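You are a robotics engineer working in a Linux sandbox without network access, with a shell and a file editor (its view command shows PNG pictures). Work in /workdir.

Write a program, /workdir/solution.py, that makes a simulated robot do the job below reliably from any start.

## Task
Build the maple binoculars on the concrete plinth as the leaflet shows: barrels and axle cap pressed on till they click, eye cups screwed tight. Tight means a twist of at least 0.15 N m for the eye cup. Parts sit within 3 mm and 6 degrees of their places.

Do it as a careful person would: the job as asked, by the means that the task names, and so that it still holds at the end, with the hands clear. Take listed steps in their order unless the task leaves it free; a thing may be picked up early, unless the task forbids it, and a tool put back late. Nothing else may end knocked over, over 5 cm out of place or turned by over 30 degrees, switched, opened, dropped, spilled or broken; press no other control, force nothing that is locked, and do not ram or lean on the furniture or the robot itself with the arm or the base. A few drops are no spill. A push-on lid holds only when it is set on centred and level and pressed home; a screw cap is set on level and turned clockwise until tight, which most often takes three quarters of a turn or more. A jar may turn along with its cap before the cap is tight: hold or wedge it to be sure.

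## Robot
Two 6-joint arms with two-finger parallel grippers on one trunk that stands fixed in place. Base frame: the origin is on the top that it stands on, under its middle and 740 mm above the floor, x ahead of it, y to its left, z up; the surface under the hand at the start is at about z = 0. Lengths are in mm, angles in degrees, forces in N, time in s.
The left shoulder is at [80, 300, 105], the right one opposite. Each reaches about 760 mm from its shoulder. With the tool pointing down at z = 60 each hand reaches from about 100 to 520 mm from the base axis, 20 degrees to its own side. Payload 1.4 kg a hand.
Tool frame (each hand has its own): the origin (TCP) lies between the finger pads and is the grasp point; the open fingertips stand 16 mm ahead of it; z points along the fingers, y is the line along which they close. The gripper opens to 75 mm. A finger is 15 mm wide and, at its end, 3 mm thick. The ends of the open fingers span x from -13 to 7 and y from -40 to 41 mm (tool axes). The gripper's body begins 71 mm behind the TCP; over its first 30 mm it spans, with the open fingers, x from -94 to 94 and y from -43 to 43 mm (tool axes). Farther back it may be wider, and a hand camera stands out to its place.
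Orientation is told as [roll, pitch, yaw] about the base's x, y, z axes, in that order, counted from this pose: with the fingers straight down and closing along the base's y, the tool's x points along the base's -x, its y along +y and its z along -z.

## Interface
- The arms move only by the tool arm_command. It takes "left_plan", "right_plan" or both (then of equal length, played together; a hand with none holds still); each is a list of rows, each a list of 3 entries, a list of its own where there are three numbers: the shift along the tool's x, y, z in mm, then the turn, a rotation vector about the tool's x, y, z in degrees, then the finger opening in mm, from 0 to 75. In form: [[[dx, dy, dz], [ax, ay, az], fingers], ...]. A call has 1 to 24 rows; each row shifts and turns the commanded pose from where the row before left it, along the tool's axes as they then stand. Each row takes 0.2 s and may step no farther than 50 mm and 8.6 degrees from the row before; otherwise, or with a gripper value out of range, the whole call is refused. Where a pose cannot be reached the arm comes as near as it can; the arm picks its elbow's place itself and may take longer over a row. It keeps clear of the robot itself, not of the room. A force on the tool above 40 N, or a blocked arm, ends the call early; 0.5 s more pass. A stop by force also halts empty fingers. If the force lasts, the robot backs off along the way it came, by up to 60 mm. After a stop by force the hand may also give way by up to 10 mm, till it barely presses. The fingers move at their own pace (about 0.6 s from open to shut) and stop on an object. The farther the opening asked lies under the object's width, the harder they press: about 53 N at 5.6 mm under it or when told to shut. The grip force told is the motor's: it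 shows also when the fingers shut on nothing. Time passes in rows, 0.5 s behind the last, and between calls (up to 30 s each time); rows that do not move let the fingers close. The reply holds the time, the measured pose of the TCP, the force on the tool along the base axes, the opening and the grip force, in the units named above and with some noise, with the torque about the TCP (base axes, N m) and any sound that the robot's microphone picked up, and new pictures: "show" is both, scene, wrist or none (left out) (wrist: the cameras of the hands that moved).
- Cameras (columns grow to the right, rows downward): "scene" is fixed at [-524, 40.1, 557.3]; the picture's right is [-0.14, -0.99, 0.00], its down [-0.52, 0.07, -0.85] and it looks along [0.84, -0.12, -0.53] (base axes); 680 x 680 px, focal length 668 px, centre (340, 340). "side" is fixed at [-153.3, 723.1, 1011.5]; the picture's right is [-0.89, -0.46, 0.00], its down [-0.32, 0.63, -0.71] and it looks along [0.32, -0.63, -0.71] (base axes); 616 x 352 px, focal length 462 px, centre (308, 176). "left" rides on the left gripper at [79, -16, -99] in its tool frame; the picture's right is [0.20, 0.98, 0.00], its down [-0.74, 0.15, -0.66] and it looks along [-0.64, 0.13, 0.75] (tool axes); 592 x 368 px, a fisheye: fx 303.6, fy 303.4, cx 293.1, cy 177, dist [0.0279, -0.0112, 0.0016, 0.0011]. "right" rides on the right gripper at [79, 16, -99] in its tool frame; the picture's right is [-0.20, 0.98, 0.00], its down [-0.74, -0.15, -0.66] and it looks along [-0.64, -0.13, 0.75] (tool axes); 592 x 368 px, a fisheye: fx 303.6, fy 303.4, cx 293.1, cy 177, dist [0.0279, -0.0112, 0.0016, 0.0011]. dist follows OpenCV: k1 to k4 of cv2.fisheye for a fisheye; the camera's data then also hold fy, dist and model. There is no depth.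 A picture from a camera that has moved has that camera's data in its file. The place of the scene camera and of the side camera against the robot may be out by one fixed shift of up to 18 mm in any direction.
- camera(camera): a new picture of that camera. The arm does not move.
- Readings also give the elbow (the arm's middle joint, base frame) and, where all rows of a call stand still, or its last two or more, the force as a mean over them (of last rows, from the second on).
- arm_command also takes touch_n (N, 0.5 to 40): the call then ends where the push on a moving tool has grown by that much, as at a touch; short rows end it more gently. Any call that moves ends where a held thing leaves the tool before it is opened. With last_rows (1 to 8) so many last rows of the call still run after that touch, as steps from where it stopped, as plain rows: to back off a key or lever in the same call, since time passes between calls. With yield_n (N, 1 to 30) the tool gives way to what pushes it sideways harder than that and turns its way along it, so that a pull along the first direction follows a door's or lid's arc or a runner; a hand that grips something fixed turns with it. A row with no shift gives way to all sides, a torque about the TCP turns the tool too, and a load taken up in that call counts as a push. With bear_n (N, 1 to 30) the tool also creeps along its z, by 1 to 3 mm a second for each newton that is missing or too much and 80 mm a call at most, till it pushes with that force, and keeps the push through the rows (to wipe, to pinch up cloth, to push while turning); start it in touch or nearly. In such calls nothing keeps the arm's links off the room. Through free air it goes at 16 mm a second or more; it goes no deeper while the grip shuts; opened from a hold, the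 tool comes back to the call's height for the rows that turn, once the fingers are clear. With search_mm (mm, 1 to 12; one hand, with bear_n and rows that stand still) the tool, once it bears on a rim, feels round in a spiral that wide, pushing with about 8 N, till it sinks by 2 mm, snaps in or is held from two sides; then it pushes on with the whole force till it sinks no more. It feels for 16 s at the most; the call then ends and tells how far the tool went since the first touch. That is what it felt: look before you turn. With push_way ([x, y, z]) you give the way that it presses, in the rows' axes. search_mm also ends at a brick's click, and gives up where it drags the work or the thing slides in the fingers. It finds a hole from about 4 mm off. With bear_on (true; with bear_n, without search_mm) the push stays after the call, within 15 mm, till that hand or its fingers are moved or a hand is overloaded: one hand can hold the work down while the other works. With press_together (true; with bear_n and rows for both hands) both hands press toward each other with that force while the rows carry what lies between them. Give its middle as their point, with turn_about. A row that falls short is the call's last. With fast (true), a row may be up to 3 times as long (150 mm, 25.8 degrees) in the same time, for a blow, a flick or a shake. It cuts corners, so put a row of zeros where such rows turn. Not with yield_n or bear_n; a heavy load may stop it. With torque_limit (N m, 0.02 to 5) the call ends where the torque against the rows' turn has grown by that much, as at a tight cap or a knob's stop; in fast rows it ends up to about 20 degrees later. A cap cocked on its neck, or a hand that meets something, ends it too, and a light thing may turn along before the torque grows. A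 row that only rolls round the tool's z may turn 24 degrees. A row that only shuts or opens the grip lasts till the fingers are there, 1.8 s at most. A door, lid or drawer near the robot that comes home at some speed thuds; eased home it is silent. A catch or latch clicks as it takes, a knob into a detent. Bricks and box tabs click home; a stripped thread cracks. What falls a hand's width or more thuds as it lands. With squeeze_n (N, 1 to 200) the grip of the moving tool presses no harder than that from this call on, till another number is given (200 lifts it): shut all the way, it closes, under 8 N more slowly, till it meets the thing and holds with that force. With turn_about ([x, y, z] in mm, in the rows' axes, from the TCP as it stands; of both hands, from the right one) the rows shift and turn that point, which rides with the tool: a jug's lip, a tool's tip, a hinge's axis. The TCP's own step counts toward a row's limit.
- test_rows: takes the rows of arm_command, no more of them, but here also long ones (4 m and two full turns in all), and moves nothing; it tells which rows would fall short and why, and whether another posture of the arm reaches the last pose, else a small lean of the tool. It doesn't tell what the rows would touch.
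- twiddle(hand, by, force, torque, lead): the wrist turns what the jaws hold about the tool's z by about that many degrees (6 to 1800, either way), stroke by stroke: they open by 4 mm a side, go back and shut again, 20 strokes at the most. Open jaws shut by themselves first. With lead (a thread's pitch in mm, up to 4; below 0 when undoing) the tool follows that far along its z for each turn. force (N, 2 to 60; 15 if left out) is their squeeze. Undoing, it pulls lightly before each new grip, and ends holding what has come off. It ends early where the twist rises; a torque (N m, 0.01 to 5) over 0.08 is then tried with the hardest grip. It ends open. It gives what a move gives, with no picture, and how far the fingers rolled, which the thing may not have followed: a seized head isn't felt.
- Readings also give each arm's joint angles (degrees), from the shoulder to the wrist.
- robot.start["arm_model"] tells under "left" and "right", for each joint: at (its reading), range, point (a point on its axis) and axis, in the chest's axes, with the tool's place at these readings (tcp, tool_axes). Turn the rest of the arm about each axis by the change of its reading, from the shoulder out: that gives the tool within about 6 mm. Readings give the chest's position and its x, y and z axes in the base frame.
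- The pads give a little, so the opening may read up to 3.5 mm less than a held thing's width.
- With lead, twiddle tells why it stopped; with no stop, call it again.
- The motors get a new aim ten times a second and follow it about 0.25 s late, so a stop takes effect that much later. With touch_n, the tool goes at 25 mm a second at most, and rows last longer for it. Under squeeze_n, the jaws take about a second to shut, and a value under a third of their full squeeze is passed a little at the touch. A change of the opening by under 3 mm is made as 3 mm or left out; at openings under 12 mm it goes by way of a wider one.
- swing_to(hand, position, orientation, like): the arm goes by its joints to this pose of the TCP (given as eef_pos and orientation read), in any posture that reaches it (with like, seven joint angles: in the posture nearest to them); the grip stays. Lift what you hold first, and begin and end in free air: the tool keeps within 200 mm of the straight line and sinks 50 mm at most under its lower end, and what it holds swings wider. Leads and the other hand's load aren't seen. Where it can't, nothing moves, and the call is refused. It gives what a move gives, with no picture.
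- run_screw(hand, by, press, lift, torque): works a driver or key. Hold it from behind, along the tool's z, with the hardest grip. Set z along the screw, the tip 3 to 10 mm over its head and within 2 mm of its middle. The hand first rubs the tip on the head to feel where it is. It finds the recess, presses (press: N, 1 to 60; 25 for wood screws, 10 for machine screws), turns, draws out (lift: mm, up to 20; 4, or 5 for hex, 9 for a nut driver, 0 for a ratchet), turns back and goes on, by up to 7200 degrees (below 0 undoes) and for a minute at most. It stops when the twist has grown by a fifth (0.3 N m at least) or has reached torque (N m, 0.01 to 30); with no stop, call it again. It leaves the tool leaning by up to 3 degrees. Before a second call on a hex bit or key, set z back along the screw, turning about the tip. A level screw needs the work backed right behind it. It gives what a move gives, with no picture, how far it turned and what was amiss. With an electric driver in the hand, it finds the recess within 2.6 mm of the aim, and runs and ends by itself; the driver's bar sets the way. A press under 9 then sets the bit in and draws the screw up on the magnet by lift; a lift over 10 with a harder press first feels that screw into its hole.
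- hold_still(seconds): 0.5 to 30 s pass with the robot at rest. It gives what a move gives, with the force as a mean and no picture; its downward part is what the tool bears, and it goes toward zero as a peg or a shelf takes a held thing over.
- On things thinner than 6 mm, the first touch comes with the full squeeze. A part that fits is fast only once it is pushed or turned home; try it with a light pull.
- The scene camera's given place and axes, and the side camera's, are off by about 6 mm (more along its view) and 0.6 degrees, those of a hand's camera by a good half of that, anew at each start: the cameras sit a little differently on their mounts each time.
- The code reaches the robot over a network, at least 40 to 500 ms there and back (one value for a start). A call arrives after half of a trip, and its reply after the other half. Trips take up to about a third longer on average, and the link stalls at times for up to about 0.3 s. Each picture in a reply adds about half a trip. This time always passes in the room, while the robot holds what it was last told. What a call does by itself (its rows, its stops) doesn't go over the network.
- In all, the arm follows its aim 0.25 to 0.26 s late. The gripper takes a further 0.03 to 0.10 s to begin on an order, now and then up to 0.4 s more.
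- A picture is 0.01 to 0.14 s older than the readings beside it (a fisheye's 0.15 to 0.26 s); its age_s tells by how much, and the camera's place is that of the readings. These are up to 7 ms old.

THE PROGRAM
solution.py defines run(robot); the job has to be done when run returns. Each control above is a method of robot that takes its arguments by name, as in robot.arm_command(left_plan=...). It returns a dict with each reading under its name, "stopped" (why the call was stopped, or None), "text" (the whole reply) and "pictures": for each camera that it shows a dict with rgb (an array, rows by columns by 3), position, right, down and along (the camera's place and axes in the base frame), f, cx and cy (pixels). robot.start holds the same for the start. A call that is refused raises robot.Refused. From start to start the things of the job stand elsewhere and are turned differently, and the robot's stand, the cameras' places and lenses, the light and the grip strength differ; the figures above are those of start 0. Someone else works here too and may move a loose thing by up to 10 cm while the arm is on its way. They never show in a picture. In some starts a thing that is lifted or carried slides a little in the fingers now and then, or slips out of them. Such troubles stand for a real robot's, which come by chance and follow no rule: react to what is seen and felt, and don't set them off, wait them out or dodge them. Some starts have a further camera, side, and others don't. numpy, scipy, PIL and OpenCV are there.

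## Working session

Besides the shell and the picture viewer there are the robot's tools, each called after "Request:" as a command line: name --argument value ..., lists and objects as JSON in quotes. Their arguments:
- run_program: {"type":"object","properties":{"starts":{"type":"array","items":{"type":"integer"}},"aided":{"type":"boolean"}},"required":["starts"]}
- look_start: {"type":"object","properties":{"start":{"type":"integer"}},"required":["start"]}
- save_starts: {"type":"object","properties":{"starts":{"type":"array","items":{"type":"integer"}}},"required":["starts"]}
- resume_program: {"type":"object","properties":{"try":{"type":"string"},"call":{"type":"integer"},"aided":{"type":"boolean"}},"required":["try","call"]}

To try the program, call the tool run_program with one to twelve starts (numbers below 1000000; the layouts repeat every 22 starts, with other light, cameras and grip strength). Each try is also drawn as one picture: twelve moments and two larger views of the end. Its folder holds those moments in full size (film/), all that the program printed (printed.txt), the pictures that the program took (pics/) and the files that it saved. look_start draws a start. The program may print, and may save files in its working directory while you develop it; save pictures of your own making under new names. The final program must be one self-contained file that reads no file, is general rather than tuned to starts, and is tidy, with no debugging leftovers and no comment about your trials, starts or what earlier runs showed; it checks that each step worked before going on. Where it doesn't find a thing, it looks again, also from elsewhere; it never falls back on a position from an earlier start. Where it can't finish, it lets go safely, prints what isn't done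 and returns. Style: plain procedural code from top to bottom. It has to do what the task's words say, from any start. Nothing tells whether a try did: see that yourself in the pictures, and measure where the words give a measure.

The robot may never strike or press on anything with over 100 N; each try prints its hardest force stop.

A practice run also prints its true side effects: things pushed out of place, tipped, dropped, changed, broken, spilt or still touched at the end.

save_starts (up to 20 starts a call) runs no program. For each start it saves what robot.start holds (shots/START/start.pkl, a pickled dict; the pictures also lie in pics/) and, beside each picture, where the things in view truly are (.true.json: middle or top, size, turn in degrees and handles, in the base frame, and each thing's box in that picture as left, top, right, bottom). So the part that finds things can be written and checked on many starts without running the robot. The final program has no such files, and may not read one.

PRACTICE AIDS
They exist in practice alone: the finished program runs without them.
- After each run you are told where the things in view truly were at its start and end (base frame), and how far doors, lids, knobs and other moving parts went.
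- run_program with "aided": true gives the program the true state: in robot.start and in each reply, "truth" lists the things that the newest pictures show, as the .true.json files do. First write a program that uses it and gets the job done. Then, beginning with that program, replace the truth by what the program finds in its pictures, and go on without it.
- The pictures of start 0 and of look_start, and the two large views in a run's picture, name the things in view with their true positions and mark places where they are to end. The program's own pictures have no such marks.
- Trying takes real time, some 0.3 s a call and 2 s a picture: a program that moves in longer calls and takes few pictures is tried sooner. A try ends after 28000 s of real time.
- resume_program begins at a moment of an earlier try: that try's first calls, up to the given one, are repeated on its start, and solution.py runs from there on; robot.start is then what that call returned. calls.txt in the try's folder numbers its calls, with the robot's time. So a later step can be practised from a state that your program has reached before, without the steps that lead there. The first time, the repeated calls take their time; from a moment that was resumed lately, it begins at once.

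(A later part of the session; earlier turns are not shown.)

```bash
cd /workdir; grep -v "stops so far" runs/040_start63/log.txt | awk -F'[][]' '$2>=400 && $2<=720' | cut -c1-190 | head -150
```

```text
    11 lens [57.07 73.41 -0.02] slant 0.0 yaw 0 
[401]    press -> al/ac [-1.31 -0.25] over-top 0.5 over-seat 24.1 tilt [0.41 1.08] yaw 0.2 F [-1.3, -0.1, -2.6] w 40.4 
[402]    dip -> al/ac [-1.7   0.14] over-top 5.3 over-seat 28.9 tilt [-0.08  0.33] yaw 0.3 F [0.4, 0.2, -0.9] w 40.4 
[403]     look r 18 HELD 91% step [ 0.08  0.03 -0.28  0.1  -0.1   0.1 ] bri1:92 pli0:97
[406]     settle 3 steps [ 1.28 -1.12 -0.74  0.36 -1.26 -0.34] -> [-0.56  0.56  0.09  0.86 -1.02  0.18] 2.6
[407]     look r 18 HELD 90% step [ 0.08  0.07 -0.29  0.02 -0.13  0.1 ] bri1:90 pli0:100
[409]     settle 2 steps [-0.31  0.71  0.12  0.89 -1.1   0.1 ] -> [-0.22  0.05  0.16  0.69 -1.13 -0.03] 0.8
[410]     look r 18 HELD 91% step [ 0.04  0.02 -0.22  0.06 -0.1   0.1 ] bri1:92 pli0:93
[410]    line_up -> PECK want [0.73 0.31] got [0.87 0.4 ] yaw -0.16 -0.15
[411]    dip -> al/ac [1.39 0.07] over-top 0.3 over-seat 24.0 tilt [-0.04  0.92] yaw -0.2 F [-2.6, -0.2, -0.6] w 40.4 
[413]    press -> al/ac [0.8 0.4] over-top 0.5 over-seat 24.2 tilt [-0.01  0.97] yaw -0.1 F [3.7, 0.3, 1.2] w 40.4 
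[414]    dip -> al/ac [ 0.05 -0.56] over-top 8.3 over-seat 32.0 tilt [-0.72 -0.11] yaw -0.1 F [0.8, 1.1, -0.2] w 40.4 
[415]     look r 18 HELD 90% step [ 0.13  0.03 -0.34  0.08  0.29  0.12] bri1:91 pli0:94
[417]     settle 2 steps [-0.65  0.05 -4.1   0.52 -0.42  0.25] -> [-0.73  0.17 -3.04  0.57 -0.63  0.06] 3.4
[418]     look r 18 HELD 91% step [ 0.16  0.04 -0.36  0.07  0.29  0.11] bri1:92 pli0:97
[421]     settle 3 steps [-0.67 -0.11 -2.43  0.62 -0.71  0.06] -> [ 0.21  0.24 -0.04  0.69 -1.39 -0.12] 1.1
[422]     look r 18 HELD 91% step [ 0.17  0.03 -0.35  0.08  0.26  0.11] bri1:92 pli0:93
[423]     settle 1 steps [ 0.41  0.12 -0.34  0.72 -1.39 -0.14] -> [ 0.22 -0.06 -0.35  0.65 -1.31  0.16] 0.9
[424]     look r 18 HELD 91% step [ 0.18  0.07 -0.39  0.03  0.22  0.1 ] bri1:92 bar14:53 pli0:97
[426]     settle 2 steps [-0.96 -0.41 -0.34  0.65 -1.34 -1.16] -> [-1.33  1.22 -0.42  0.6  -1.06  0.19] 5.9
[427]     look r 18 HELD 91% step [ 0.13  0.01 -0.31  0.09  0.21  0.11] bri1:92 pli0:96
[429]     settle 2 steps [-1.56  0.22 -0.55  0.56 -1.05 -0.02] -> [-0.04  0.04 -0.45  0.51 -1.39 -0.14] 0.7
[430]     look r 18 HELD 91% step [ 0.15  0.03 -0.34  0.08  0.29  0.12] bri1:92 pli0:100
[430]    line_up -> PECK want [ 0.1  -0.66] got [ 0.19 -0.83] yaw 0.08 0.23
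[431]    dip -> al/ac [-0.61 -0.74] over-top -0.0 over-seat 23.6 tilt [0.25 1.29] yaw 0.3 F [-2.0, 0.6, 0.5] w 40.4 
[433]    press -> al/ac [-0.81 -0.02] over-top 0.3 over-seat 23.9 tilt [0.13 1.27] yaw 0.4 F [1.0, -0.1, 0.4] w 40.4 
[434]    dip -> al/ac [-1.33 -0.56] over-top 7.3 over-seat 30.9 tilt [-0.49  0.3 ] yaw 0.5 F [3.0, 0.3, 1.1] w 40.4 
[435]     look r 18 HELD 90% step [ 0.19  0.04 -0.38  0.1   0.04  0.1 ] bri1:90 pli0:95
[438]     settle 3 steps [ 0.46  1.47 -3.11  0.64 -0.93 -0.4 ] -> [-0.07  0.2   0.4  -0.18 -1.47  0.1 ] 0.8
[439]     look r 18 HELD 95% step [ 0.12  0.04 -0.32  0.11  0.03  0.12] bri1:95 pli0:100
[441]     settle 2 steps [ 0.04 -0.99  0.46 -0.22 -1.49 -0.22] -> [-0.06 -0.12  0.43  0.04 -1.46 -0.07] 0.6
[442]     look r 18 HELD 92% step [ 0.1   0.04 -0.34  0.09  0.05  0.12] bri1:93 pli0:96
[442]    line_up -> PECK want [-1.07  0.45] got [-1.25  0.6 ] yaw -0.18 -0.13
[443]    dip -> al/ac [-1.68  0.89] over-top 0.2 over-seat 23.8 tilt [0.51 0.93] yaw -0.0 F [-0.9, -1.0, 1.8] w 40.4 
[445]    press -> al/ac [-0.08  0.27] over-top 0.9 over-seat 24.6 tilt [0.44 0.8 ] yaw -0.3 F [1.6, 0.5, 0.6] w 40.4 
[446]    dip -> al/ac [-1.56  0.38] over-top 8.6 over-seat 32.2 tilt [-0.25 -0.3 ] yaw -0.1 F [2.2, 0.7, 1.3] w 40.4 
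[447]     look r 18 HELD 94% step [ 0.05  0.05 -0.29  0.04 -0.26  0.1 ] bri1:94 pli0:97
[450]     settle 3 steps [ 1.06 -0.72 -3.61  0.04 -0.76  0.61] -> [-0.22  0.8   0.2   0.35 -1.35 -0.09] 2.7
[451]     look r 18 HELD 92% step [ 0.07  0.05 -0.34  0.09 -0.25  0.12] bri1:93 pli0:96
[451]    line_up -> PECK want [-0.09  0.87] got [-0.02  0.73] yaw 0.45 0.69
[452]    dip -> al/ac [0.32 0.04] over-top -0.3 over-seat 23.3 tilt [0.23 1.19] yaw 0.6 F [-2.8, -0.4, 1.8] w 40.4 
[454]    press -> al/ac [ 0.61 -0.25] over-top -0.1 over-seat 23.5 tilt [0.28 1.23] yaw 0.6 F [0.4, -0.1, -0.4] w 40.4 
[455]    dip -> al/ac [ 0.17 -0.44] over-top 9.2 over-seat 32.8 tilt [-0.5  -0.19] yaw 0.6 F [3.5, 0.0, 0.4] w 40.4 
[456]     look r 18 HELD 92% step [ 0.09  0.04 -0.31  0.12 -0.05  0.12] bri1:93 pli0:91
[458]     settle 2 steps [-0.48 -0.67 -4.71  0.33 -0.51 -1.05] -> [ 0.19  1.49 -0.81  0.85 -1.24  0.19] 4.8
[459]     look r 18 HELD 91% step [ 0.09  0.01 -0.32  0.14 -0.07  0.13] bri1:92 bar14:52 hoo8:60 pli0:97
[462]     settle 3 steps [-1.38  0.74 -0.86  0.79 -1.24 -1.34] -> [ 0.32 -0.35 -0.69  0.7  -1.44  0.05] 1.5
[463]     look r 18 HELD 92% step [ 0.09  0.01 -0.28  0.16 -0.06  0.13] bri1:92 pli0:90
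[465]     settle 2 steps [ 0.05  0.23 -0.97  0.74 -1.36  0.27] -> [ 0.17 -0.38 -0.37  0.57 -1.53  0.02] 1.4
[466]     look r 18 HELD 92% step [ 0.11  0.08 -0.39  0.04 -0.04  0.09] bri1:92 hoo8:54 pli0:91
[466]    line_up -> PECK want [ 0.22 -0.42] got [ 0.17 -0.48] yaw -0.37 -0.34
[467]    dip -> al/ac [0.08 0.2 ] over-top 0.3 over-seat 23.9 tilt [0.24 1.24] yaw -0.3 F [-2.5, -0.5, 0.1] w 40.4 
[469]    press -> al/ac [-1.01  0.72] over-top 1.1 over-seat 24.7 tilt [0.21 1.21] yaw -0.1 F [0.8, -0.8, 0.9] w 40.4 
[470]    dip -> al/ac [-1.87  0.38] over-top 8.7 over-seat 32.3 tilt [-0.42  0.09] yaw 0.0 F [0.7, -0.5, -1.6] w 40.4 
[471]     look r 18 HELD 92% step [ 0.1   0.07 -0.34  0.09 -0.15  0.11] bri1:93 bar14:58 pli0:96
[474]     settle 3 steps [-0.05  0.23 -3.7   0.62 -0.93 -0.78] -> [ 0.31 -0.19 -0.19 -0.12 -1.68 -0.19] 1.3
[475]     look r 18 HELD 94% step [ 0.1   0.05 -0.36  0.12 -0.12  0.12] bri1:95 pli0:93
[477]     settle 2 steps [ 0.21 -1.45  0.34 -0.2  -1.73 -0.49] -> [-0.12 -0.35  0.28  0.11 -1.61 -0.02] 1.2
[478]     look r 18 HELD 93% step [ 0.02  0.03 -0.27  0.12 -0.14  0.1 ] bri1:94 pli0:89
[480]     settle 2 steps [-0.07 -0.35 -0.29  0.08 -1.48 -0.04] -> [-0.11  0.37 -0.32  0.29 -1.47 -0.  ] 1.3
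[481]     look r 18 HELD 92% step [ 0.09  0.02 -0.33  0.15 -0.16  0.13] bri1:93 pli0:92
[481]    line_up -> PECK want [-0.65  0.18] got [-0.47  0.2 ] yaw -0.55 -0.55
[482]    dip -> al/ac [ 0.31 -0.17] over-top -0.1 over-seat 23.5 tilt [0.46 1.23] yaw -0.7 F [-1.2, -0.3, 0.2] w 40.4 
[484]    press -> al/ac [-1.06  0.57] over-top 0.7 over-seat 24.3 tilt [0.44 1.17] yaw -0.5 F [0.3, 0.7, -0.5] w 40.4 
[485]    dip -> al/ac [-1.95  0.29] over-top 8.3 over-seat 31.9 tilt [-0.19  0.03] yaw -0.4 F [1.9, 1.3, 1.6] w 40.4 
[486]     look r 18 HELD 93% step [ 0.04  0.05 -0.32  0.14 -0.31  0.09] bri1:94 pli0:92
[489]     settle 3 steps [-0.92 -2.06 -3.44  0.37 -0.93  0.06] -> [ 0.07  0.31 -4.18  1.   -1.01  0.03] 2.6
[490]     look r 18 HELD 90% step [ 0.08  0.07 -0.37  0.11 -0.32  0.11] bri1:91 bar14:69 pli0:85
[492]     settle 2 steps [-1.08 -0.45 -4.29  0.92 -0.97 -1.58] -> [-0.23  0.14 -1.35  1.15 -1.56 -0.03] 1.5
[493]     look r 18 HELD 91% step [ 0.14  0.1  -0.49  0.09 -0.28  0.12] bri1:92 pli0:85
[494]     settle 1 steps [ 0.11  0.48 -1.23  1.2  -1.65  0.1 ] -> [ 0.12  0.13 -1.21  1.09 -1.66  0.08] 1.0
[495]     look r 18 HELD 92% step [ 0.09  0.08 -0.38  0.1  -0.31  0.1 ] bri1:93 pli0:90
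[497]     settle 2 steps [ 0.18  0.43 -1.05  1.07 -1.69  0.08] -> [ 0.03  0.09  0.69  0.99 -2.    0.06] 0.8
[498]     look r 18 HELD 93% step [ 0.08  0.08 -0.39  0.11 -0.31  0.12] bri1:94 pli0:91
[498]    line_up -> PECK want [ 0.41 -1.72] got [ 0.12 -1.63] yaw -0.50 -0.54
[499]    dip -> al/ac [ 0.34 -1.69] over-top 0.7 over-seat 24.2 tilt [-0.1   1.69] yaw -0.7 F [-2.7, -0.4, -0.9] w 40.4 
[501]    press -> al/ac [ 0.9  -2.25] over-top 1.5 over-seat 25.0 tilt [-0.11  1.69] yaw -0.7 F [2.7, 0.8, 1.3] w 40.4 
[502]    dip -> al/ac [ 0.54 -2.29] over-top 8.5 over-seat 32.0 tilt [-0.72  0.55] yaw -0.7 F [1.5, 0.7, -0.6] w 40.4 
[503]     look r 18 HELD 93% step [ 0.05  0.06 -0.32  0.11 -0.16  0.12] bri1:94 pli0:92
[506]     settle 3 steps [ 3.16  1.21 -3.32  0.9  -1.3   0.85] -> [ 1.46  0.06  1.49  1.   -1.91 -0.04] 5.1
[507]     look r 18 HELD 95% step [ 0.1   0.07 -0.39  0.12 -0.16  0.13] bri1:96 pli0:84
[509]     settle 2 steps [ 1.23  1.01  1.18  1.15 -1.83  0.12] -> [ 0.45 -0.03 -0.55  0.82 -1.32  0.08] 1.5
[510]     look r 18 HELD 93% step [ 0.08  0.04 -0.33  0.15 -0.2   0.13] bri1:93 pli0:88
[510]    line_up -> PECK want [0.72 1.49] got [0.8  1.27] yaw 0.28 0.23
[511]    dip -> al/ac [2.1  0.63] over-top 0.1 over-seat 23.6 tilt [-0.13  1.4 ] yaw -0.0 F [-5.6, -0.1, -1.8] w 40.4 
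[513]    press -> al/ac [1.98 1.16] over-top 0.3 over-seat 23.9 tilt [-0.15  1.36] yaw 0.0 F [1.2, 0.9, 1.0] w 40.4 
[514]    dip -> al/ac [0.37 1.55] over-top 5.1 over-seat 28.6 tilt [-0.51  0.67] yaw 0.3 F [1.2, 0.4, -1.2] w 40.4 
[514] PRINT Trying again: the bridge does not go on.
[517] look r 18 HELD 93% step [ 0.14  0.07 -0.39  0.15 -0.23  0.1 ] bri1:93 pli0:96
[517] set_aside 
[519]  look r 18 HELD 93% step [ 0.13  0.06 -0.43  0.16 -0.2   0.14] bri1:93 pli0:95
[521]  look r 18 HELD 92% step [ 0.   -0.08 -0.18  0.28 -0.27  0.09] bri1:92
[526]  look r 18  pli0:82
[526] carry_out === 6 bridge cpu 47 real 1151
[526]  pick right bridge1 at [ 313. -511.] slant 0 w 42 cost 3.8 tilt 17 q [-41.   9. 119.  36.   1.   3.] -> [ 406. -290.  100.] slant 0 q [ 3. 10. 94. 67. 14. 52.]
[528]   look r 18  pli0:87
[530]   look r 18  bri1:91
[533]   settle 2 steps [-0.97  0.39 -3.46  0.18  0.46 -0.04] -> [ 0.05 -0.15  0.33 -0.22 -0.15 -0.02] 0.4
[535]   look r 18  bri1:93
[536]  pick -> width 40.4 in hand off plan [-0.64  0.69 -0.55  0.26 -0.15  0.23]
[536]  put_on bridge
[538]   look r 18 HELD 89% step [ 0.07  0.09 -0.14 -0.11 -0.06 -0.02] bri1:89 pli0:86
[541]   look r 18 HELD 92% step [ 0.06  0.07 -0.1  -0.07  0.01 -0.01] bri1:92 pli0:87
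[543]    settle 1 steps [ 0.19 -0.62  1.69  0.13 -0.22 -0.24] -> [ 0.2  -0.44 -0.01  0.16  0.14 -0.03] 0.4
[543]   level_out -> al/ac [-0.47  0.07] over-top 4.5 over-seat 28.0 tilt [-0.21 -0.03] yaw 0.0 F [1.2, -0.1, 0.1] w 40.4
[543]   engage bridge
[544]     look r 18 HELD 92% step [ 0.04  0.08 -0.08 -0.11 -0.04 -0.  ] bri1:93 pli0:92
[546]     settle 2 steps [ 0.18  0.56 -0.01  0.19 -0.95  0.23] -> [ 0.2  -0.06  0.01  0.01 -0.96  0.2 ] 0.9
[547]     look r 18 HELD 94% step [ 0.03  0.1  -0.12 -0.1  -0.02 -0.02] bri1:95 pli0:90
[549]     settle 2 steps [ 0.1   0.33 -0.04  0.04 -0.95  0.21] -> [ 0.11 -0.01 -0.03 -0.06 -0.95  0.19] 0.7
[550]     look r 18 HELD 95% step [ 0.09  0.09 -0.18 -0.1  -0.02 -0.03] bri1:96 pli0:92
[550]    line_up -> PECK want [0.   0.03] got [0.02 0.  ] yaw 0.04 -0.14
[551]    dip -> al/ac [0.08 0.59] over-top 0.1 over-seat 23.6 tilt [0.43 0.36] yaw -0.1 F [-5.1, 0.0, -2.5] w 40.4 
[553]    press -> al/ac [-0.81  1.  ] over-top 0.3 over-seat 23.8 tilt [0.46 0.42] yaw 0.1 F [1.0, -0.4, 0.4] w 40.4 
[554]    dip -> al/ac [-1.27  0.53] over-top 7.3 over-seat 30.9 tilt [-0.14 -0.62] yaw 0.1 F [2.8, -0.3, 0.7] w 40.4 
[555]     look r 18 HELD 92% step [-0.02  0.12 -0.07 -0.19 -0.52  0.01] bri1:93 hoo8:59 pli0:89
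[558]     settle 3 steps [-0.24  0.47 -2.59 -0.06 -0.52  0.3 ] -> [-0.26 -0.19  0.81 -0.24 -1.24 -0.22] 1.2
[559]     look r 18 HELD 91% step [ 0.01  0.1  -0.08 -0.18 -0.51  0.  ] bri1:91 bar3:77 pli0:93
[561]     settle 2 steps [-0.09 -1.58  1.15 -0.14 -1.29  0.77] -> [-0.84  0.44 -0.15  0.43 -0.97 -0.09] 3.1
[562]     look r 18 HELD 90% step [-0.03  0.1  -0.06 -0.17 -0.47 -0.01] bri1:91 bar3:84 pli0:96
[564]     settle 2 steps [-0.84  1.26 -0.69  0.23 -0.93 -0.85] -> [-1.56  0.57 -0.69 -0.19 -0.69  0.28] 5.5
[565]     look r 18 HELD 92% step [ 0.03  0.12 -0.1  -0.17 -0.45 -0.01] bri1:92 bar3:82 hoo8:59 pli0:89
[567]     settle 2 steps [-1.52  0.71 -0.33 -0.11 -0.71 -0.07] -> [ 0.03 -0.63 -0.16 -0.89 -1.06 -0.03] 2.0
[568]     look r 18 HELD 91% step [-0.02  0.12 -0.05 -0.2  -0.52 -0.03] bri1:91 bar3:84 pli0:93
[570]     settle 2 steps [-0.11 -1.6  -0.3  -0.9  -1.01 -0.24] -> [ 1.01 -0.78 -0.29  0.04 -1.18 -0.06] 4.0
[571]     look r 18 HELD 91% step [-0.02  0.1  -0.02 -0.17 -0.51 -0.01] bri1:92 bar3:100 pli0:93
[574]     settle 3 steps [ 1.31  0.7  -0.2   0.1  -1.29  0.12] -> [-0.13  0.37 -0.29 -0.1  -0.98  0.13] 1.4
[575]     look r 18 HELD 91% step [-0.02  0.12 -0.09 -0.16 -0.46 -0.02] bri1:91 bar3:92 pli0:89
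[575]    line_up -> PECK want [-1.01  0.08] got [-0.65  0.12] yaw 0.11 0.14
[576]    dip -> al/ac [-0.69  0.16] over-top -0.0 over-seat 23.7 tilt [0.44 0.49] yaw 0.1 F [-2.4, 0.0, -0.3] w 40.4 
[578]    press -> al/ac [0.2  0.11] over-top 0.2 over-seat 23.9 tilt [0.42 0.45] yaw 0.0 F [-0.6, -0.7, -0.6] w 40.4 
[579]    dip -> al/ac [-0.34 -0.38] over-top 6.7 over-seat 30.4 tilt [-0.13 -0.46] yaw 0.2 F [2.7, -0.1, -0.2] w 40.4 
[580]     look r 18 HELD 94% step [-0.07  0.09 -0.02 -0.16 -0.77 -0.  ] bri1:94 pli0:90
[582]     settle 2 steps [ 0.64 -1.3  -2.54 -0.16 -0.53 -0.13] -> [ 0.25  0.58 -0.99  0.41 -0.75  0.2 ] 2.1
[583]     look r 18 HELD 93% step [-0.1   0.1   0.03 -0.21 -0.81  0.01] bri1:93 pli0:89
[583]    line_up -> PECK want [ 0.82 -0.13] got [ 0.99 -0.36] yaw 0.02 -0.06
[584]    dip -> al/ac [ 2.4  -1.71] over-top -1.0 over-seat 22.7 tilt [0.02 0.95] yaw -0.3 F [-2.7, 1.2, -1.0] w 40.4 
[586]    press -> al/ac [ 0.64 -0.63] over-top -0.7 over-seat 23.0 tilt [0.04 0.97] yaw -0.1 F [3.3, 0.5, 2.7] w 40.4 
[587]    dip -> al/ac [ 0.51 -1.79] over-top 5.8 over-seat 29.5 tilt [-0.5   0.03] yaw -0.1 F [3.7, 0.5, 2.3] w 40.4 
[588]     look r 18 HELD 92% step [-0.06  0.06 -0.01 -0.15 -0.86  0.01] bri1:92 pli0:92
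[591]     settle 3 steps [ 1.1   0.66 -2.    0.42 -0.57  0.35] -> [-0.14 -0.01  0.15  0.33 -0.79 -0.21] 0.7
[592]     look r 18 HELD 92% step [-0.09  0.08  0.   -0.16 -0.87  0.01] bri1:93 bar3:89 pli0:89
[592]    line_up -> PECK want [0.78 0.43] got [0.67 0.24] yaw 0.28 0.43
[593]    dip -> al/ac [ 1.15 -0.45] over-top -1.0 over-seat 22.7 tilt [0.08 0.7 ] yaw 0.3 F [-5.1, -0.1, -1.8] w 40.4 
[595]    press -> al/ac [-0.4   0.47] over-top -0.8 over-seat 22.9 tilt [0.11 0.72] yaw 0.5 F [3.8, -0.5, 2.7] w 40.4 
[596]    dip -> al/ac [-0.06 -0.01] over-top 7.4 over-seat 31.1 tilt [-0.65 -0.58] yaw 0.4 F [-0.4, -1.4, 0.2] w 40.4 
[597]     look r 18 HELD 93% step [-0.08  0.09 -0.05 -0.21 -1.1  -0.02] bri1:94 pli0:96
[599]     settle 2 steps [ 0.52 -0.97 -3.4   0.33 -0.22 -0.62] -> [-0.2  -0.24  0.47  0.57 -0.82 -0.19] 1.1
[600]     look r 18 HELD 91% step [-0.07  0.14 -0.03 -0.21 -1.05 -0.02] bri1:91 bar3:82 pli0:92
[600]    line_up -> PECK want [1.65 0.25] got [1.45 0.1 ] yaw -0.17 -0.15
```

```bash
cd /workdir; grep -E "BIAS|DROP|FAULTS|PRINT|carry_out|!!" runs/040_start63/log.txt | cut -c1-170 | grep -v "torque grew" | head -90
```

```text
[0] FAULTS {np.int64(0)}
[59] PRINT Trying again: the barrel is not where it was.
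[84] carry_out === 0 lens hood cpu 26 real 260
[99]  DROP lens hood from [316.88 -63.68 100.03]
   !! #100  heard: thud
[103] PRINT Trying again: the lens hood has slipped out.
[112] carry_out === 0 lens hood cpu 29 real 316
[142] carry_out -> PLACED lens hood [-0.78 -0.36 -0.17  0.  ] slant 0.3
[142] carry_out === 1 lens hood cpu 31 real 382
[178] carry_out -> PLACED lens hood [ 0.29 -0.43 -0.36  0.  ] slant 0.6
[178] carry_out === 2 lens cpu 32 real 458
[215] carry_out -> PLACED lens [-0.2  -0.34  1.1   0.  ] slant 0.2
[215] carry_out === 3 lens cpu 34 real 532
[252] carry_out -> PLACED lens [-0.32 -0.19  0.84  0.  ] slant 0.2
[252] carry_out === 4 barrel cpu 35 real 599
   !! #289  heard: snap
[294] carry_out -> PLACED barrel [-0.58 -0.73  0.86  0.  ] slant 1.5
[294] carry_out === 5 barrel cpu 37 real 685
   !! #326  heard: snap
[331] carry_out -> PLACED barrel [-0.63 -0.49  1.04  0.  ] slant 1.1
[331] carry_out === 6 bridge cpu 38 real 765
[352]   BIAS [-1.   -1.53]
[514] PRINT Trying again: the bridge does not go on.
[526] carry_out === 6 bridge cpu 47 real 1151
[698] PRINT Trying again: the bridge does not go on.
[712] carry_out === 6 bridge cpu 54 real 1525
[744] carry_out -> PLACED bridge [-0.61  0.01  1.2   0.  ] slant 0.3
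[744] carry_out === 7 prism housing cpu 56 real 1593
[765] carry_out -> 
[765] carry_out === 7 prism housing cpu 57 real 1642
[792] carry_out -> PLACED prism housing [-0.88 -0.59  0.3   0.27] slant 1.3
[792] carry_out === 8 prism housing cpu 59 real 1707
[814] carry_out -> 
[814] carry_out === 8 prism housing cpu 60 real 1756
[870] carry_out -> PLACED prism housing [ 0.93  0.09 -0.51 -0.78] slant 1.0
[870] carry_out === 9 yoke cpu 63 real 1845
[872] PRINT Trying again: the yoke is not where it was.
[875] carry_out === 9 yoke cpu 64 real 1857
[898] carry_out -> 
[898] carry_out === 9 yoke cpu 66 real 1903
   !! #905 stopped in row 3 (right hand): the force on the tool passed its limit at 40 N (the readings are from after the stop); the commanded pose is now the measured on
[920]   BIAS [-1.41 -0.37]
[1094] carry_out -> PLACED yoke [-0.38  0.1   0.54  0.39] slant 0.8
[1094] carry_out === 10 focus ring cpu 75 real 2315
[1125] carry_out -> PLACED focus ring [ 0.12 -0.22  0.12  0.  ] slant 0.6
[1125] carry_out === 11 dioptre ring cpu 76 real 2386
[1145] carry_out -> 
[1145] carry_out === 11 dioptre ring cpu 78 real 2432
[1177] carry_out -> PLACED dioptre ring [-0.18 -0.63 -0.05  0.  ] slant 0.1
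[1177] carry_out === 12 axle cap cpu 79 real 2492
[1462] PRINT Trying again: the axle cap does not go on.
[1475] carry_out === 12 axle cap cpu 94 real 3316
   !! #1507  heard: snap
[1512] carry_out -> PLACED axle cap [0.23 0.04 0.26 0.  ] slant 0.1
[1512] carry_out === 13 long eyepiece cpu 96 real 3400
[1534]   BIAS [ 1.49 -0.81]
[1549] carry_out -> PLACED long eyepiece [-0.22 -0.06  1.2   0.  ] slant 0.4
[1549] carry_out === 14 short eyepiece cpu 98 real 3471
[1552] PRINT Trying again: the short eyepiece is not where it was.
[1556] carry_out === 14 short eyepiece cpu 98 real 3484
[1573]   BIAS [-1.76  0.63]
[1604] carry_out -> PLACED short eyepiece [-0.57  0.14  0.1   0.  ] slant 0.5
[1604] carry_out === 15 eye cup cpu 101 real 3601
[1750] carry_out -> PLACED eye cup [ 0.28 -0.5  -0.82  0.  ] slant 0.2
[1750] carry_out === 16 eye cup cpu 107 real 4161
[1765]   BIAS [1.14 1.5 ]
[1802] PRINT dev calls
```

```bash
cd /workdir; cat /tmp/v1.py; echo ------; cat /tmp/v2.py; echo -----; cat /tmp/off.py; echo ----; cat /tmp/lost.py; echo ----; cat dev/dv.py
```

```text
import sys;sys.path.insert(0,'/workdir/dev')
from dv import *
import glob
ims=[];run=sys.argv[1]
for n in sys.argv[2:]:
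    im=cv2.imread(f'/workdir/runs/{run}/ov/{int(n):04d}.jpg');h,w=im.shape[:2]
    c=im[int(h*.25):int(h*.95),int(w*.28):int(w*.72)];c=cv2.resize(c,None,fx=1.25,fy=1.25);cv2.putText(c,str(n),(3,14),0,.5,(0,255,255));ims.append(c)
sheet(ims,3,'/workdir/v/a.png')
------
import sys;sys.path.insert(0,'/workdir/dev')
from dv import *
ims=[]
for a in sys.argv[1:]:
    if '_' in a: run=a;continue
    im=cv2.imread(f'/workdir/runs/{run}/ov/{int(a):04d}.jpg');h,w=im.shape[:2]
    c=im[int(h*.35):,int(w*.28):int(w*.72)].copy();cv2.putText(c,run[-2:]+' '+a,(3,14),0,.5,(0,255,255));ims.append(c)
sheet(ims,4,'/workdir/v/a.png')
-----
import numpy as np,cv2;import sys,os,time;sys.path.insert(0,'/workdir/dev');os.makedirs('/tmp/w',exist_ok=True);os.chdir('/tmp/w')
import sol as S,hooks,types
H=hooks.install(vars(S),types.SimpleNamespace(start={},Refused=KeyError));hooks.out=print;H.out=print
----
exec(open('/tmp/off.py').read())
from dv import *
import glob,pickle
def views(run,a,b):
    for f in sorted(glob.glob(f'/workdir/runs/{run}/ov/*.pkl')):
        n=int(f[-8:-4])
        if a<=n<=b: yield n,pickle.load(open(f,'rb'))
def restore(d):
    arm=S.job.arms[d['arm']]
    for k,a in S.job.arms.items(): a.error=d['errors'][k].copy()
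    arm.strain=d['strain'];arm.width=d['width']
    S.job.parts[:]=[S.Record(**{**p,'form':S.SHAPES[p['name']],'holder':p['holder'] and S.job.arms[p['holder']]}) for p in d['parts']]
    S.job.doubt=d['doubt'].astype(float)
    rgb=cv2.imdecode(d['png'],1);return S.new_view({**d['pic'],'rgb':rgb},arm.name),rgb
if __name__=='__main__':
    for run,a,b,name in (('039_start37',705,840,'short eyepiece'),('039_start21',1048,1490,'short eyepiece'),('039_start31',1419,1900,'eye cup'),('039_start24',20,860,'short eyepiece')):
        pos={}
        for n,d in views(run,a,b):
            for t in d['truth'] or []:
                if t['name']==name and t['centre'][2]<30: pos.setdefault(tuple(t['centre']),[]).append(n)
        print(run,{k:(len(v),v[:6]) for k,v in pos.items()})
    print(d['truth'][0])
----
import sys,pickle,time,json,glob;sys.path.insert(0,'/workdir/dev')
import numpy as np,cv2
from sheet import sheet,bright
np.set_printoptions(precision=2,suppress=True,linewidth=200)
def overlay(S,view,rgb,sc=1.5,crop=None,parts=None):
    im=cv2.resize(bright(rgb[...,::-1]),None,fx=sc,fy=sc,interpolation=cv2.INTER_CUBIC)
    for p in (parts or S.job.parts):
        if p.holder not in (None,view.arm) or not S.in_picture(view,p): continue
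        A=S.seen_pose(view,p);P,_=S.visible_edges(view,p,A)
        for u in (S.project(view,S.apply(A,P))+.5)*sc-.5:
            im[min(int(u[1]+.5),im.shape[0]-1),min(int(u[0]+.5),im.shape[1]-1)]=(0,255,255) if p.number in view.seen else (255,0,255)
    for c in cv2.findContours(view.hand,cv2.RETR_LIST,cv2.CHAIN_APPROX_SIMPLE)[0]: cv2.polylines(im,[(c*sc).astype(np.int32)],True,(255,128,0))
    if crop: im=im[int(crop[1]*sc):int(crop[3]*sc),int(crop[0]*sc):int(crop[2]*sc)]
    return np.ascontiguousarray(im[::-1,::-1])
PAL=np.array([(60,140,60),(150,150,150),(200,230,230),(110,190,240),(30,60,130),(0,0,255),(255,80,0),(0,220,255),(160,120,60),(0,0,0)],np.uint8)
def cmap(view): return np.ascontiguousarray(PAL[view.colours][::-1,::-1])
def things(s):
    th={}
    for f in sorted(glob.glob(f'/workdir/shots/{s%22}/pics/*.true.json')):
        for t in json.load(open(f))['things']: th[(t['name'],tuple(t['centre']))]=t
    return list(th.values())
def log(run):
    out=[];f=open(f'/workdir/runs/{run}/log.pkl','rb')
    try:
        while True: out.append(pickle.load(f))
    except EOFError: return out
def recs(f):
    out=[];f=open(f,'rb')
    try:
        while True: out.append(pickle.load(f))
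    except EOFError: return out
def show(run,nums,cols=2,crop=None,sc=1,name='a'):
    ims=[]
    for n in nums:
        im=cv2.imread(f'/workdir/runs/{run}/ov/{n:04d}.jpg')
        if crop: im=im[crop[1]:crop[3],crop[0]:crop[2]].copy();cv2.putText(im,str(n),(3,14),0,.5,(0,255,255))
        ims.append(cv2.resize(im,None,fx=sc,fy=sc,interpolation=cv2.INTER_CUBIC))
    sheet(ims,cols,f'/workdir/v/{name}.png')
```

```bash
cd /workdir; grep -v "stops so far" runs/040_start63/log.txt | awk -F'[][]' '$2>=600 && $2<=745' | grep -E "PECK|dip|press|slide|pick|engage" | cut -c1-150 | awk 'NR<=60'; python3 /tmp/v1.py 040_start63 550 575 600 690 725 729 2>&1 | tail -1; ls runs/040_start63/ov | awk -F. '$1>=680 && $1<=745 && $2=="jpg"{printf "%s ",$1}'
```

```text
[600]    line_up -> PECK want [1.65 0.25] got [1.45 0.1 ] yaw -0.17 -0.15
[601]    dip -> al/ac [2.29 0.3 ] over-top -0.8 over-seat 22.9 tilt [-0.23  0.66] yaw -0.2 F [-4.5, -0.2, -2.4] w 40.4 
[603]    press -> al/ac [1.64 0.  ] over-top -0.5 over-seat 23.2 tilt [-0.19  0.71] yaw -0.2 F [-0.1, 1.1, 0.6] w 40.4 
[604]    dip -> al/ac [2.12 0.09] over-top 6.5 over-seat 30.2 tilt [-0.84 -0.41] yaw -0.2 F [-0.2, 0.2, -1.7] w 40.4 
[612]    line_up -> PECK want [-0.7  -0.59] got [-0.56 -0.29] yaw -0.19 -0.25
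[613]    dip -> al/ac [ 0.01 -1.07] over-top -1.1 over-seat 22.6 tilt [0.35 0.81] yaw -0.4 F [-1.3, 0.6, 0.2] w 40.4 
[615]    press -> al/ac [-0.64 -0.21] over-top -0.8 over-seat 22.9 tilt [0.32 0.77] yaw -0.2 F [2.9, 1.3, 1.7] w 40.4 
[616]    dip -> al/ac [-0.75 -0.88] over-top 6.2 over-seat 29.9 tilt [-0.27 -0.27] yaw -0.3 F [4.3, -0.4, 2.2] w 40.4 
[625]    line_up -> PECK want [0.63 0.63] got [0.61 0.37] yaw 0.06 0.15
[626]    dip -> al/ac [1.24 0.15] over-top -1.3 over-seat 22.5 tilt [-1.04  0.27] yaw 0.0 F [-6.4, -0.8, -3.8] w 40.4 
[628]    press -> al/ac [1.3  0.59] over-top -1.0 over-seat 22.8 tilt [-1.07  0.22] yaw 0.1 F [1.1, 0.4, 1.1] w 40.4 
[629]    dip -> al/ac [0.96 0.01] over-top 6.0 over-seat 29.8 tilt [-1.67 -0.78] yaw 0.0 F [0.3, 0.8, 0.3] w 40.4 
[642]    line_up -> PECK want [ 0.03 -0.85] got [-0.08 -1.1 ] yaw 0.24 0.25
[643]    dip -> al/ac [ 0.56 -1.38] over-top -0.6 over-seat 23.2 tilt [-1.16  0.58] yaw 0.2 F [-2.6, -0.3, -0.9] w 40.4 
[645]    press -> al/ac [ 0.8  -1.65] over-top -0.3 over-seat 23.4 tilt [-1.13  0.63] yaw 0.1 F [-0.6, -0.1, -1.1] w 40.4 
[646]    dip -> al/ac [ 0.81 -1.77] over-top 6.2 over-seat 29.9 tilt [-1.74 -0.39] yaw 0.1 F [2.8, -0.2, 0.4] w 40.4 
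[659]    line_up -> PECK want [-0.53  1.16] got [-0.75  1.02] yaw 0.34 0.29
[660]    dip -> al/ac [-0.74  1.09] over-top -0.7 over-seat 23.2 tilt [-0.12 -0.45] yaw 0.3 F [-4.2, -0.3, -1.0] w 40.4 
[662]    press -> al/ac [-0.54  1.42] over-top -0.4 over-seat 23.4 tilt [-0.14 -0.49] yaw 0.3 F [0.6, 0.3, -0.1] w 40.4 
[663]    dip -> al/ac [-1.53  1.37] over-top 6.7 over-seat 30.5 tilt [-0.77 -1.54] yaw 0.3 F [2.8, 0.7, 0.3] w 40.4 
[668]    line_up -> PECK want [-1.57 -0.31] got [-1.49 -0.35] yaw -0.15 -0.17
[669]    dip -> al/ac [-1.07 -0.58] over-top -0.3 over-seat 23.5 tilt [-0.11 -0.16] yaw -0.3 F [-0.9, 0.3, 0.9] w 40.4 
[671]    press -> al/ac [-1.63 -0.4 ] over-top 0.5 over-seat 24.3 tilt [-0.23 -0.13] yaw -0.1 F [3.0, 0.2, 2.6] w 40.4 
[672]    dip -> al/ac [-1.25 -0.94] over-top 8.7 over-seat 32.5 tilt [-0.93 -1.48] yaw -0.3 F [0.6, -0.4, 0.4] w 40.4 
[682]    line_up -> PECK want [0.1  0.61] got [-0.07  0.47] yaw -0.56 -0.49
[683]    dip -> al/ac [0.85 0.05] over-top -1.0 over-seat 22.8 tilt [-0.31 -0.32] yaw -0.7 F [-0.7, 0.7, 0.5] w 40.4 
[685]    press -> al/ac [1.29 0.27] over-top -0.7 over-seat 23.1 tilt [-0.34 -0.36] yaw -0.7 F [2.7, 0.4, 2.3] w 40.4 
[686]    dip -> al/ac [ 0.3 -0. ] over-top 6.9 over-seat 30.7 tilt [-1.01 -1.47] yaw -0.6 F [1.4, 0.5, -0.3] w 40.4 
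[694]    line_up -> PECK want [ 1.05 -1.68] got [ 0.94 -1.81] yaw 0.46 0.41
[695]    dip -> al/ac [ 0.71 -1.72] over-top 1.3 over-seat 25.0 tilt [-0.83 -0.06] yaw 0.5 F [-5.4, 0.2, -1.3] w 40.4 
[697]    press -> al/ac [ 1.99 -2.2 ] over-top 2.4 over-seat 26.2 tilt [-0.9  -0.17] yaw 0.2 F [2.1, 1.0, 2.7] w 40.4 
[698]    dip -> al/ac [ 0.53 -2.06] over-top 8.9 over-seat 32.6 tilt [-1.4  -1.14] yaw 0.4 F [1.8, 1.2, -0.5] w 40.4 
[712]  pick right bridge1 at [ 312. -511.] slant 0 w 7 cost 7.3 tilt 17 q [-43.  11. 108.  57. -16. -72.] -> [ 406. -289.  100.] slant 0 q [  1.   8. 
[723]  pick -> width 6.8 in hand off plan [-1.04  0.85  0.25 -0.16 -0.65 -0.  ]
[729]   engage bridge
[737]    line_up -> PECK want [-0.06  0.01] got [-0.07  0.07] yaw 0.07 0.21
[738]    dip -> al/ac [0.36 1.  ] over-top -7.4 over-seat 16.5 tilt [ 2.28 -0.84] yaw 0.3 F [-1.1, -0.9, -1.3] w 6.8 
[740]    slide_home -> al/ac [-0.72  0.91] over-top -22.8 over-seat 1.1 tilt [-0.11 -0.14] yaw 0.1 F [2.3, 0.6, 3.4] w 6.8 True
[740]   engage -> al/ac [-0.72  0.91] over-top -22.8 over-seat 1.1 tilt [-0.11 -0.14] yaw 0.1 F [2.3, 0.6, 3.4] w 6.8
[744]  pick right prism housing5 at [ 682. -419.] slant 1 w 7 cost 14.2 tilt 45 q [-9. 55. 49. 32.  2.  1.] -> [ 300. -528.    0.] slant 0 q [-45. -13
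AttributeError: 'NoneType' object has no attribute 'shape'
0680 0682 0687 0691 0694 0700 0703 0705 0712 0714 0716 0722 0725 0728 0730 0733 0735 0737 0744 
```

```bash
cd /workdir; grep -v "stops so far" runs/040_start63/log.txt | awk -F'[][]' '$2>=1177 && $2<=1512' | grep -E "PECK|dip|press|slide|pick|engage" | cut -c1-170 | awk 'NR<=70'
```

```text
[1177]  pick right axle cap17 at [ 609. -230.] slant 0 w 16 cost 7.1 tilt 25 q [ 8. 51. 55. 49.  3.  7.] -> [ 411. -287.  168.] slant 0 q [ 3.  2. 88. 65.  4.  8.]
[1187]  pick -> width 14.7 in hand off plan [-1.41  0.64  1.   -0.02 -0.12  0.04]
[1193]   engage axle cap
[1222]    line_up -> PECK want [-0.09 -0.02] got [-1.13 -0.31] yaw 0.00 0.00
[1223]    dip -> al/ac [-1.51 -0.04] over-top -1.3 over-seat 7.1 tilt [1.61 0.39] yaw 0.0 F [-4.7, -1.0, -4.0] w 14.7 
[1228]    press -> al/ac [-5.39 -1.13] over-top -10.3 over-seat -1.9 tilt [3.99 1.12] yaw 0.0 F [-1.5, -0.2, 5.7] w 14.6 
[1229]    dip -> al/ac [-8.41 -2.99] over-top 5.4 over-seat 13.8 tilt [1.46 0.41] yaw 0.0 F [1.3, 1.2, 0.5] w 14.6 
[1244]    line_up -> PECK want [0.37 0.05] got [0.44 0.11] yaw 0.00 0.00
[1245]    dip -> al/ac [-0.19  0.66] over-top 1.3 over-seat 9.5 tilt [0.26 0.22] yaw 0.0 F [-4.3, -0.4, 0.1] w 14.6 
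[1251]    press -> al/ac [ 0.15 -0.68] over-top 0.8 over-seat 9.1 tilt [0.61 0.27] yaw 0.0 F [-0.6, 0.9, 4.4] w 14.6 
[1252]    dip -> al/ac [-0.93 -0.06] over-top 8.4 over-seat 16.7 tilt [-0.75 -0.02] yaw 0.0 F [-1.9, -0.2, -2.3] w 14.6 
[1259]    line_up -> PECK want [-0.54  0.27] got [-0.4   0.29] yaw 0.00 0.00
[1260]    dip -> al/ac [-1.16  0.2 ] over-top 0.4 over-seat 8.6 tilt [ 0.98 -0.2 ] yaw 0.0 F [-1.7, -0.2, 2.9] w 14.6 
[1263]    press -> al/ac [-5.18 -0.36] over-top -6.1 over-seat 2.1 tilt [2.94 0.34] yaw 0.0 F [2.4, 0.5, 2.8] w 14.6 
[1264]    dip -> al/ac [-7.61 -0.78] over-top 5.7 over-seat 13.9 tilt [ 0.94 -0.22] yaw 0.0 F [-0.1, 0.0, -1.5] w 14.6 
[1272]    line_up -> PECK want [ 1.16 -0.16] got [ 1.16 -0.28] yaw 0.00 0.00
[1273]    dip -> al/ac [ 1.81 -1.8 ] over-top 2.0 over-seat 10.2 tilt [-0.95  1.04] yaw 0.0 F [-4.5, -0.3, -1.7] w 14.6 
[1279]    press -> al/ac [ 2.12 -0.42] over-top 1.0 over-seat 9.2 tilt [-0.52  1.12] yaw 0.0 F [-0.7, 0.5, 3.5] w 14.5 
[1280]    dip -> al/ac [ 1.9  -0.79] over-top 6.1 over-seat 14.3 tilt [-1.36  0.94] yaw 0.0 F [4.0, 0.2, 2.3] w 14.5 
[1294]    line_up -> PECK want [-2.02  0.21] got [-1.94  0.1 ] yaw 0.00 0.00
[1295]    dip -> al/ac [-2.1  -0.68] over-top 0.8 over-seat 8.9 tilt [2.66 0.37] yaw 0.0 F [-3.6, 0.2, 0.2] w 14.5 
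[1301]    press -> al/ac [-4.42 -2.58] over-top -5.4 over-seat 2.7 tilt [4.34 0.72] yaw 0.0 F [1.1, 1.0, 3.7] w 14.6 
[1302]    dip -> al/ac [-6.6  -2.26] over-top 4.9 over-seat 13.0 tilt [2.65 0.23] yaw 0.0 F [2.7, 1.6, 0.4] w 14.5 
[1315]    line_up -> PECK want [ 0.02 -1.1 ] got [-0.23 -1.24] yaw 0.00 0.00
[1316]    dip -> al/ac [-0.56 -2.17] over-top 1.7 over-seat 9.7 tilt [2.21 1.11] yaw 0.0 F [-2.9, 0.5, 0.7] w 14.5 
[1318]    press -> al/ac [-5.73 -1.29] over-top -5.3 over-seat 2.8 tilt [4.63 1.45] yaw 0.0 F [1.1, -0.8, 1.0] w 14.5 
[1319]    dip -> al/ac [-8.21 -2.19] over-top 7.2 over-seat 15.2 tilt [2.51 0.89] yaw 0.0 F [2.4, -0.1, 1.6] w 14.5 
[1335]    line_up -> PECK want [-1.36  0.82] got [-1.16  0.86] yaw 0.00 0.00
[1336]    dip -> al/ac [-1.5   0.76] over-top 0.9 over-seat 8.8 tilt [2.68 0.33] yaw 0.0 F [-0.9, 0.3, 2.5] w 14.5 
[1339]    press -> al/ac [-5.13 -1.03] over-top -5.8 over-seat 2.2 tilt [4.53 0.93] yaw 0.0 F [0.0, -0.4, 0.6] w 14.5 
[1340]    dip -> al/ac [-7.43 -1.21] over-top 7.1 over-seat 15.1 tilt [2.31 0.38] yaw 0.0 F [3.2, -0.6, 1.2] w 14.5 
[1351]    line_up -> PECK want [1.45 1.02] got [1.22 1.18] yaw 0.00 0.00
[1352]    dip -> al/ac [1.67 2.01] over-top 2.6 over-seat 10.6 tilt [1.88 0.01] yaw 0.0 F [-2.4, 0.1, 1.9] w 14.5 
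[1358]    press -> al/ac [1.88 1.73] over-top 1.7 over-seat 9.7 tilt [2.23 0.07] yaw 0.0 F [0.1, 0.7, 3.4] w 14.5 
[1359]    dip -> al/ac [-0.01  3.1 ] over-top 9.2 over-seat 17.1 tilt [ 0.98 -0.23] yaw 0.0 F [1.5, 0.2, 0.8] w 14.5 
[1373]    line_up -> PECK want [-2.96 -0.16] got [-3.12 -0.21] yaw 0.00 0.00
[1374]    dip -> al/ac [-3.42 -0.34] over-top -1.0 over-seat 6.9 tilt [3.71 0.6 ] yaw 0.0 F [-3.8, 1.5, -1.7] w 14.5 
[1380]    press -> al/ac [-4.61 -2.54] over-top -5.8 over-seat 2.2 tilt [4.96 0.97] yaw 0.0 F [2.2, 0.6, 6.5] w 14.5 
[1381]    dip -> al/ac [-7.53 -2.36] over-top 7.3 over-seat 15.2 tilt [2.79 0.34] yaw 0.0 F [3.0, -0.2, 1.3] w 14.5 
[1394]    line_up -> PECK want [ 1.06 -1.58] got [ 1.03 -1.69] yaw 0.00 0.00
[1395]    dip -> al/ac [ 1.22 -0.53] over-top 1.6 over-seat 9.5 tilt [2.56 1.55] yaw 0.0 F [-3.5, -0.5, 0.2] w 14.5 
[1401]    press -> al/ac [ 1.8  -1.39] over-top 1.7 over-seat 9.6 tilt [2.89 1.57] yaw 0.0 F [1.2, -0.2, 5.4] w 14.5 
[1402]    dip -> al/ac [ 0.51 -0.72] over-top 7.9 over-seat 15.8 tilt [1.84 1.38] yaw 0.0 F [0.8, -0.8, 0.7] w 14.5 
[1419]    line_up -> PECK want [-0.23  1.71] got [-0.29  1.65] yaw 0.00 0.00
[1420]    dip -> al/ac [-1.03  1.48] over-top 0.6 over-seat 8.6 tilt [3.75 0.77] yaw 0.0 F [-4.2, 0.5, -0.9] w 14.5 
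[1422]    press -> al/ac [-5.1  -0.94] over-top -5.9 over-seat 2.1 tilt [5.89 1.48] yaw 0.0 F [-1.3, -0.1, -1.9] w 14.5 
[1423]    dip -> al/ac [-8.05 -1.57] over-top 6.4 over-seat 14.3 tilt [3.86 0.98] yaw 0.0 F [2.5, 0.4, 1.2] w 14.5 
[1454]    line_up -> PECK want [-1.49 -1.48] got [-1.13 -1.42] yaw 0.00 0.00
[1455]    dip -> al/ac [-0.03 -0.22] over-top -5.8 over-seat 2.1 tilt [-0.42 -0.54] yaw 0.0 F [-1.5, -0.1, -1.8] w 14.5 
[1461]    press -> al/ac [2.17 0.9 ] over-top -11.4 over-seat -3.4 tilt [ 0.56 -0.85] yaw 0.0 F [-2.1, 1.5, 3.0] w 14.5 
[1462]    dip -> al/ac [-0.45  1.28] over-top 4.1 over-seat 12.0 tilt [-2.01 -1.41] yaw 0.0 F [5.7, 0.4, 2.0] w 14.5 
[1475]  pick right axle cap17 at [125.  22.] slant 0 w 16 cost 6.5 tilt 25 q [ 76.   8. 119.  39. -22. -57.] -> [ 409. -287.  167.] slant 0 q [ 2.  2. 89. 65. -1. -2.]
[1487]  pick -> width 14.7 in hand off plan [-0.67  0.91  0.88  0.04 -0.52 -0.17]
[1495]   engage axle cap
[1504]    line_up -> PECK want [0.07 0.11] got [ 0.08 -0.15] yaw 0.00 0.00
[1505]    dip -> al/ac [ 0.53 -0.52] over-top -2.2 over-seat 5.8 tilt [1.34 0.39] yaw 0.0 F [-2.6, -0.4, -2.1] w 14.7 
[1508]    press -> al/ac [ 1.12 -0.92] over-top -8.9 over-seat -0.9 tilt [2.58 0.45] yaw 0.0 F [0.0, 0.8, 0.4] w 14.7 True
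[1508]   engage -> al/ac [ 1.12 -0.92] over-top -8.9 over-seat -0.9 tilt [2.58 0.45] yaw 0.0 F [0.0, 0.8, 0.4] w 14.7
[1512]  pick right long eyepiece6 at [184. 120.] slant 0 w 24 cost 5.5 tilt 25 q [ 74.  25.  98.  33.  -7. -15.] -> [ 388. -265.  154.] slant 0 q [10.  1. 91. 70. 18. 43.
```

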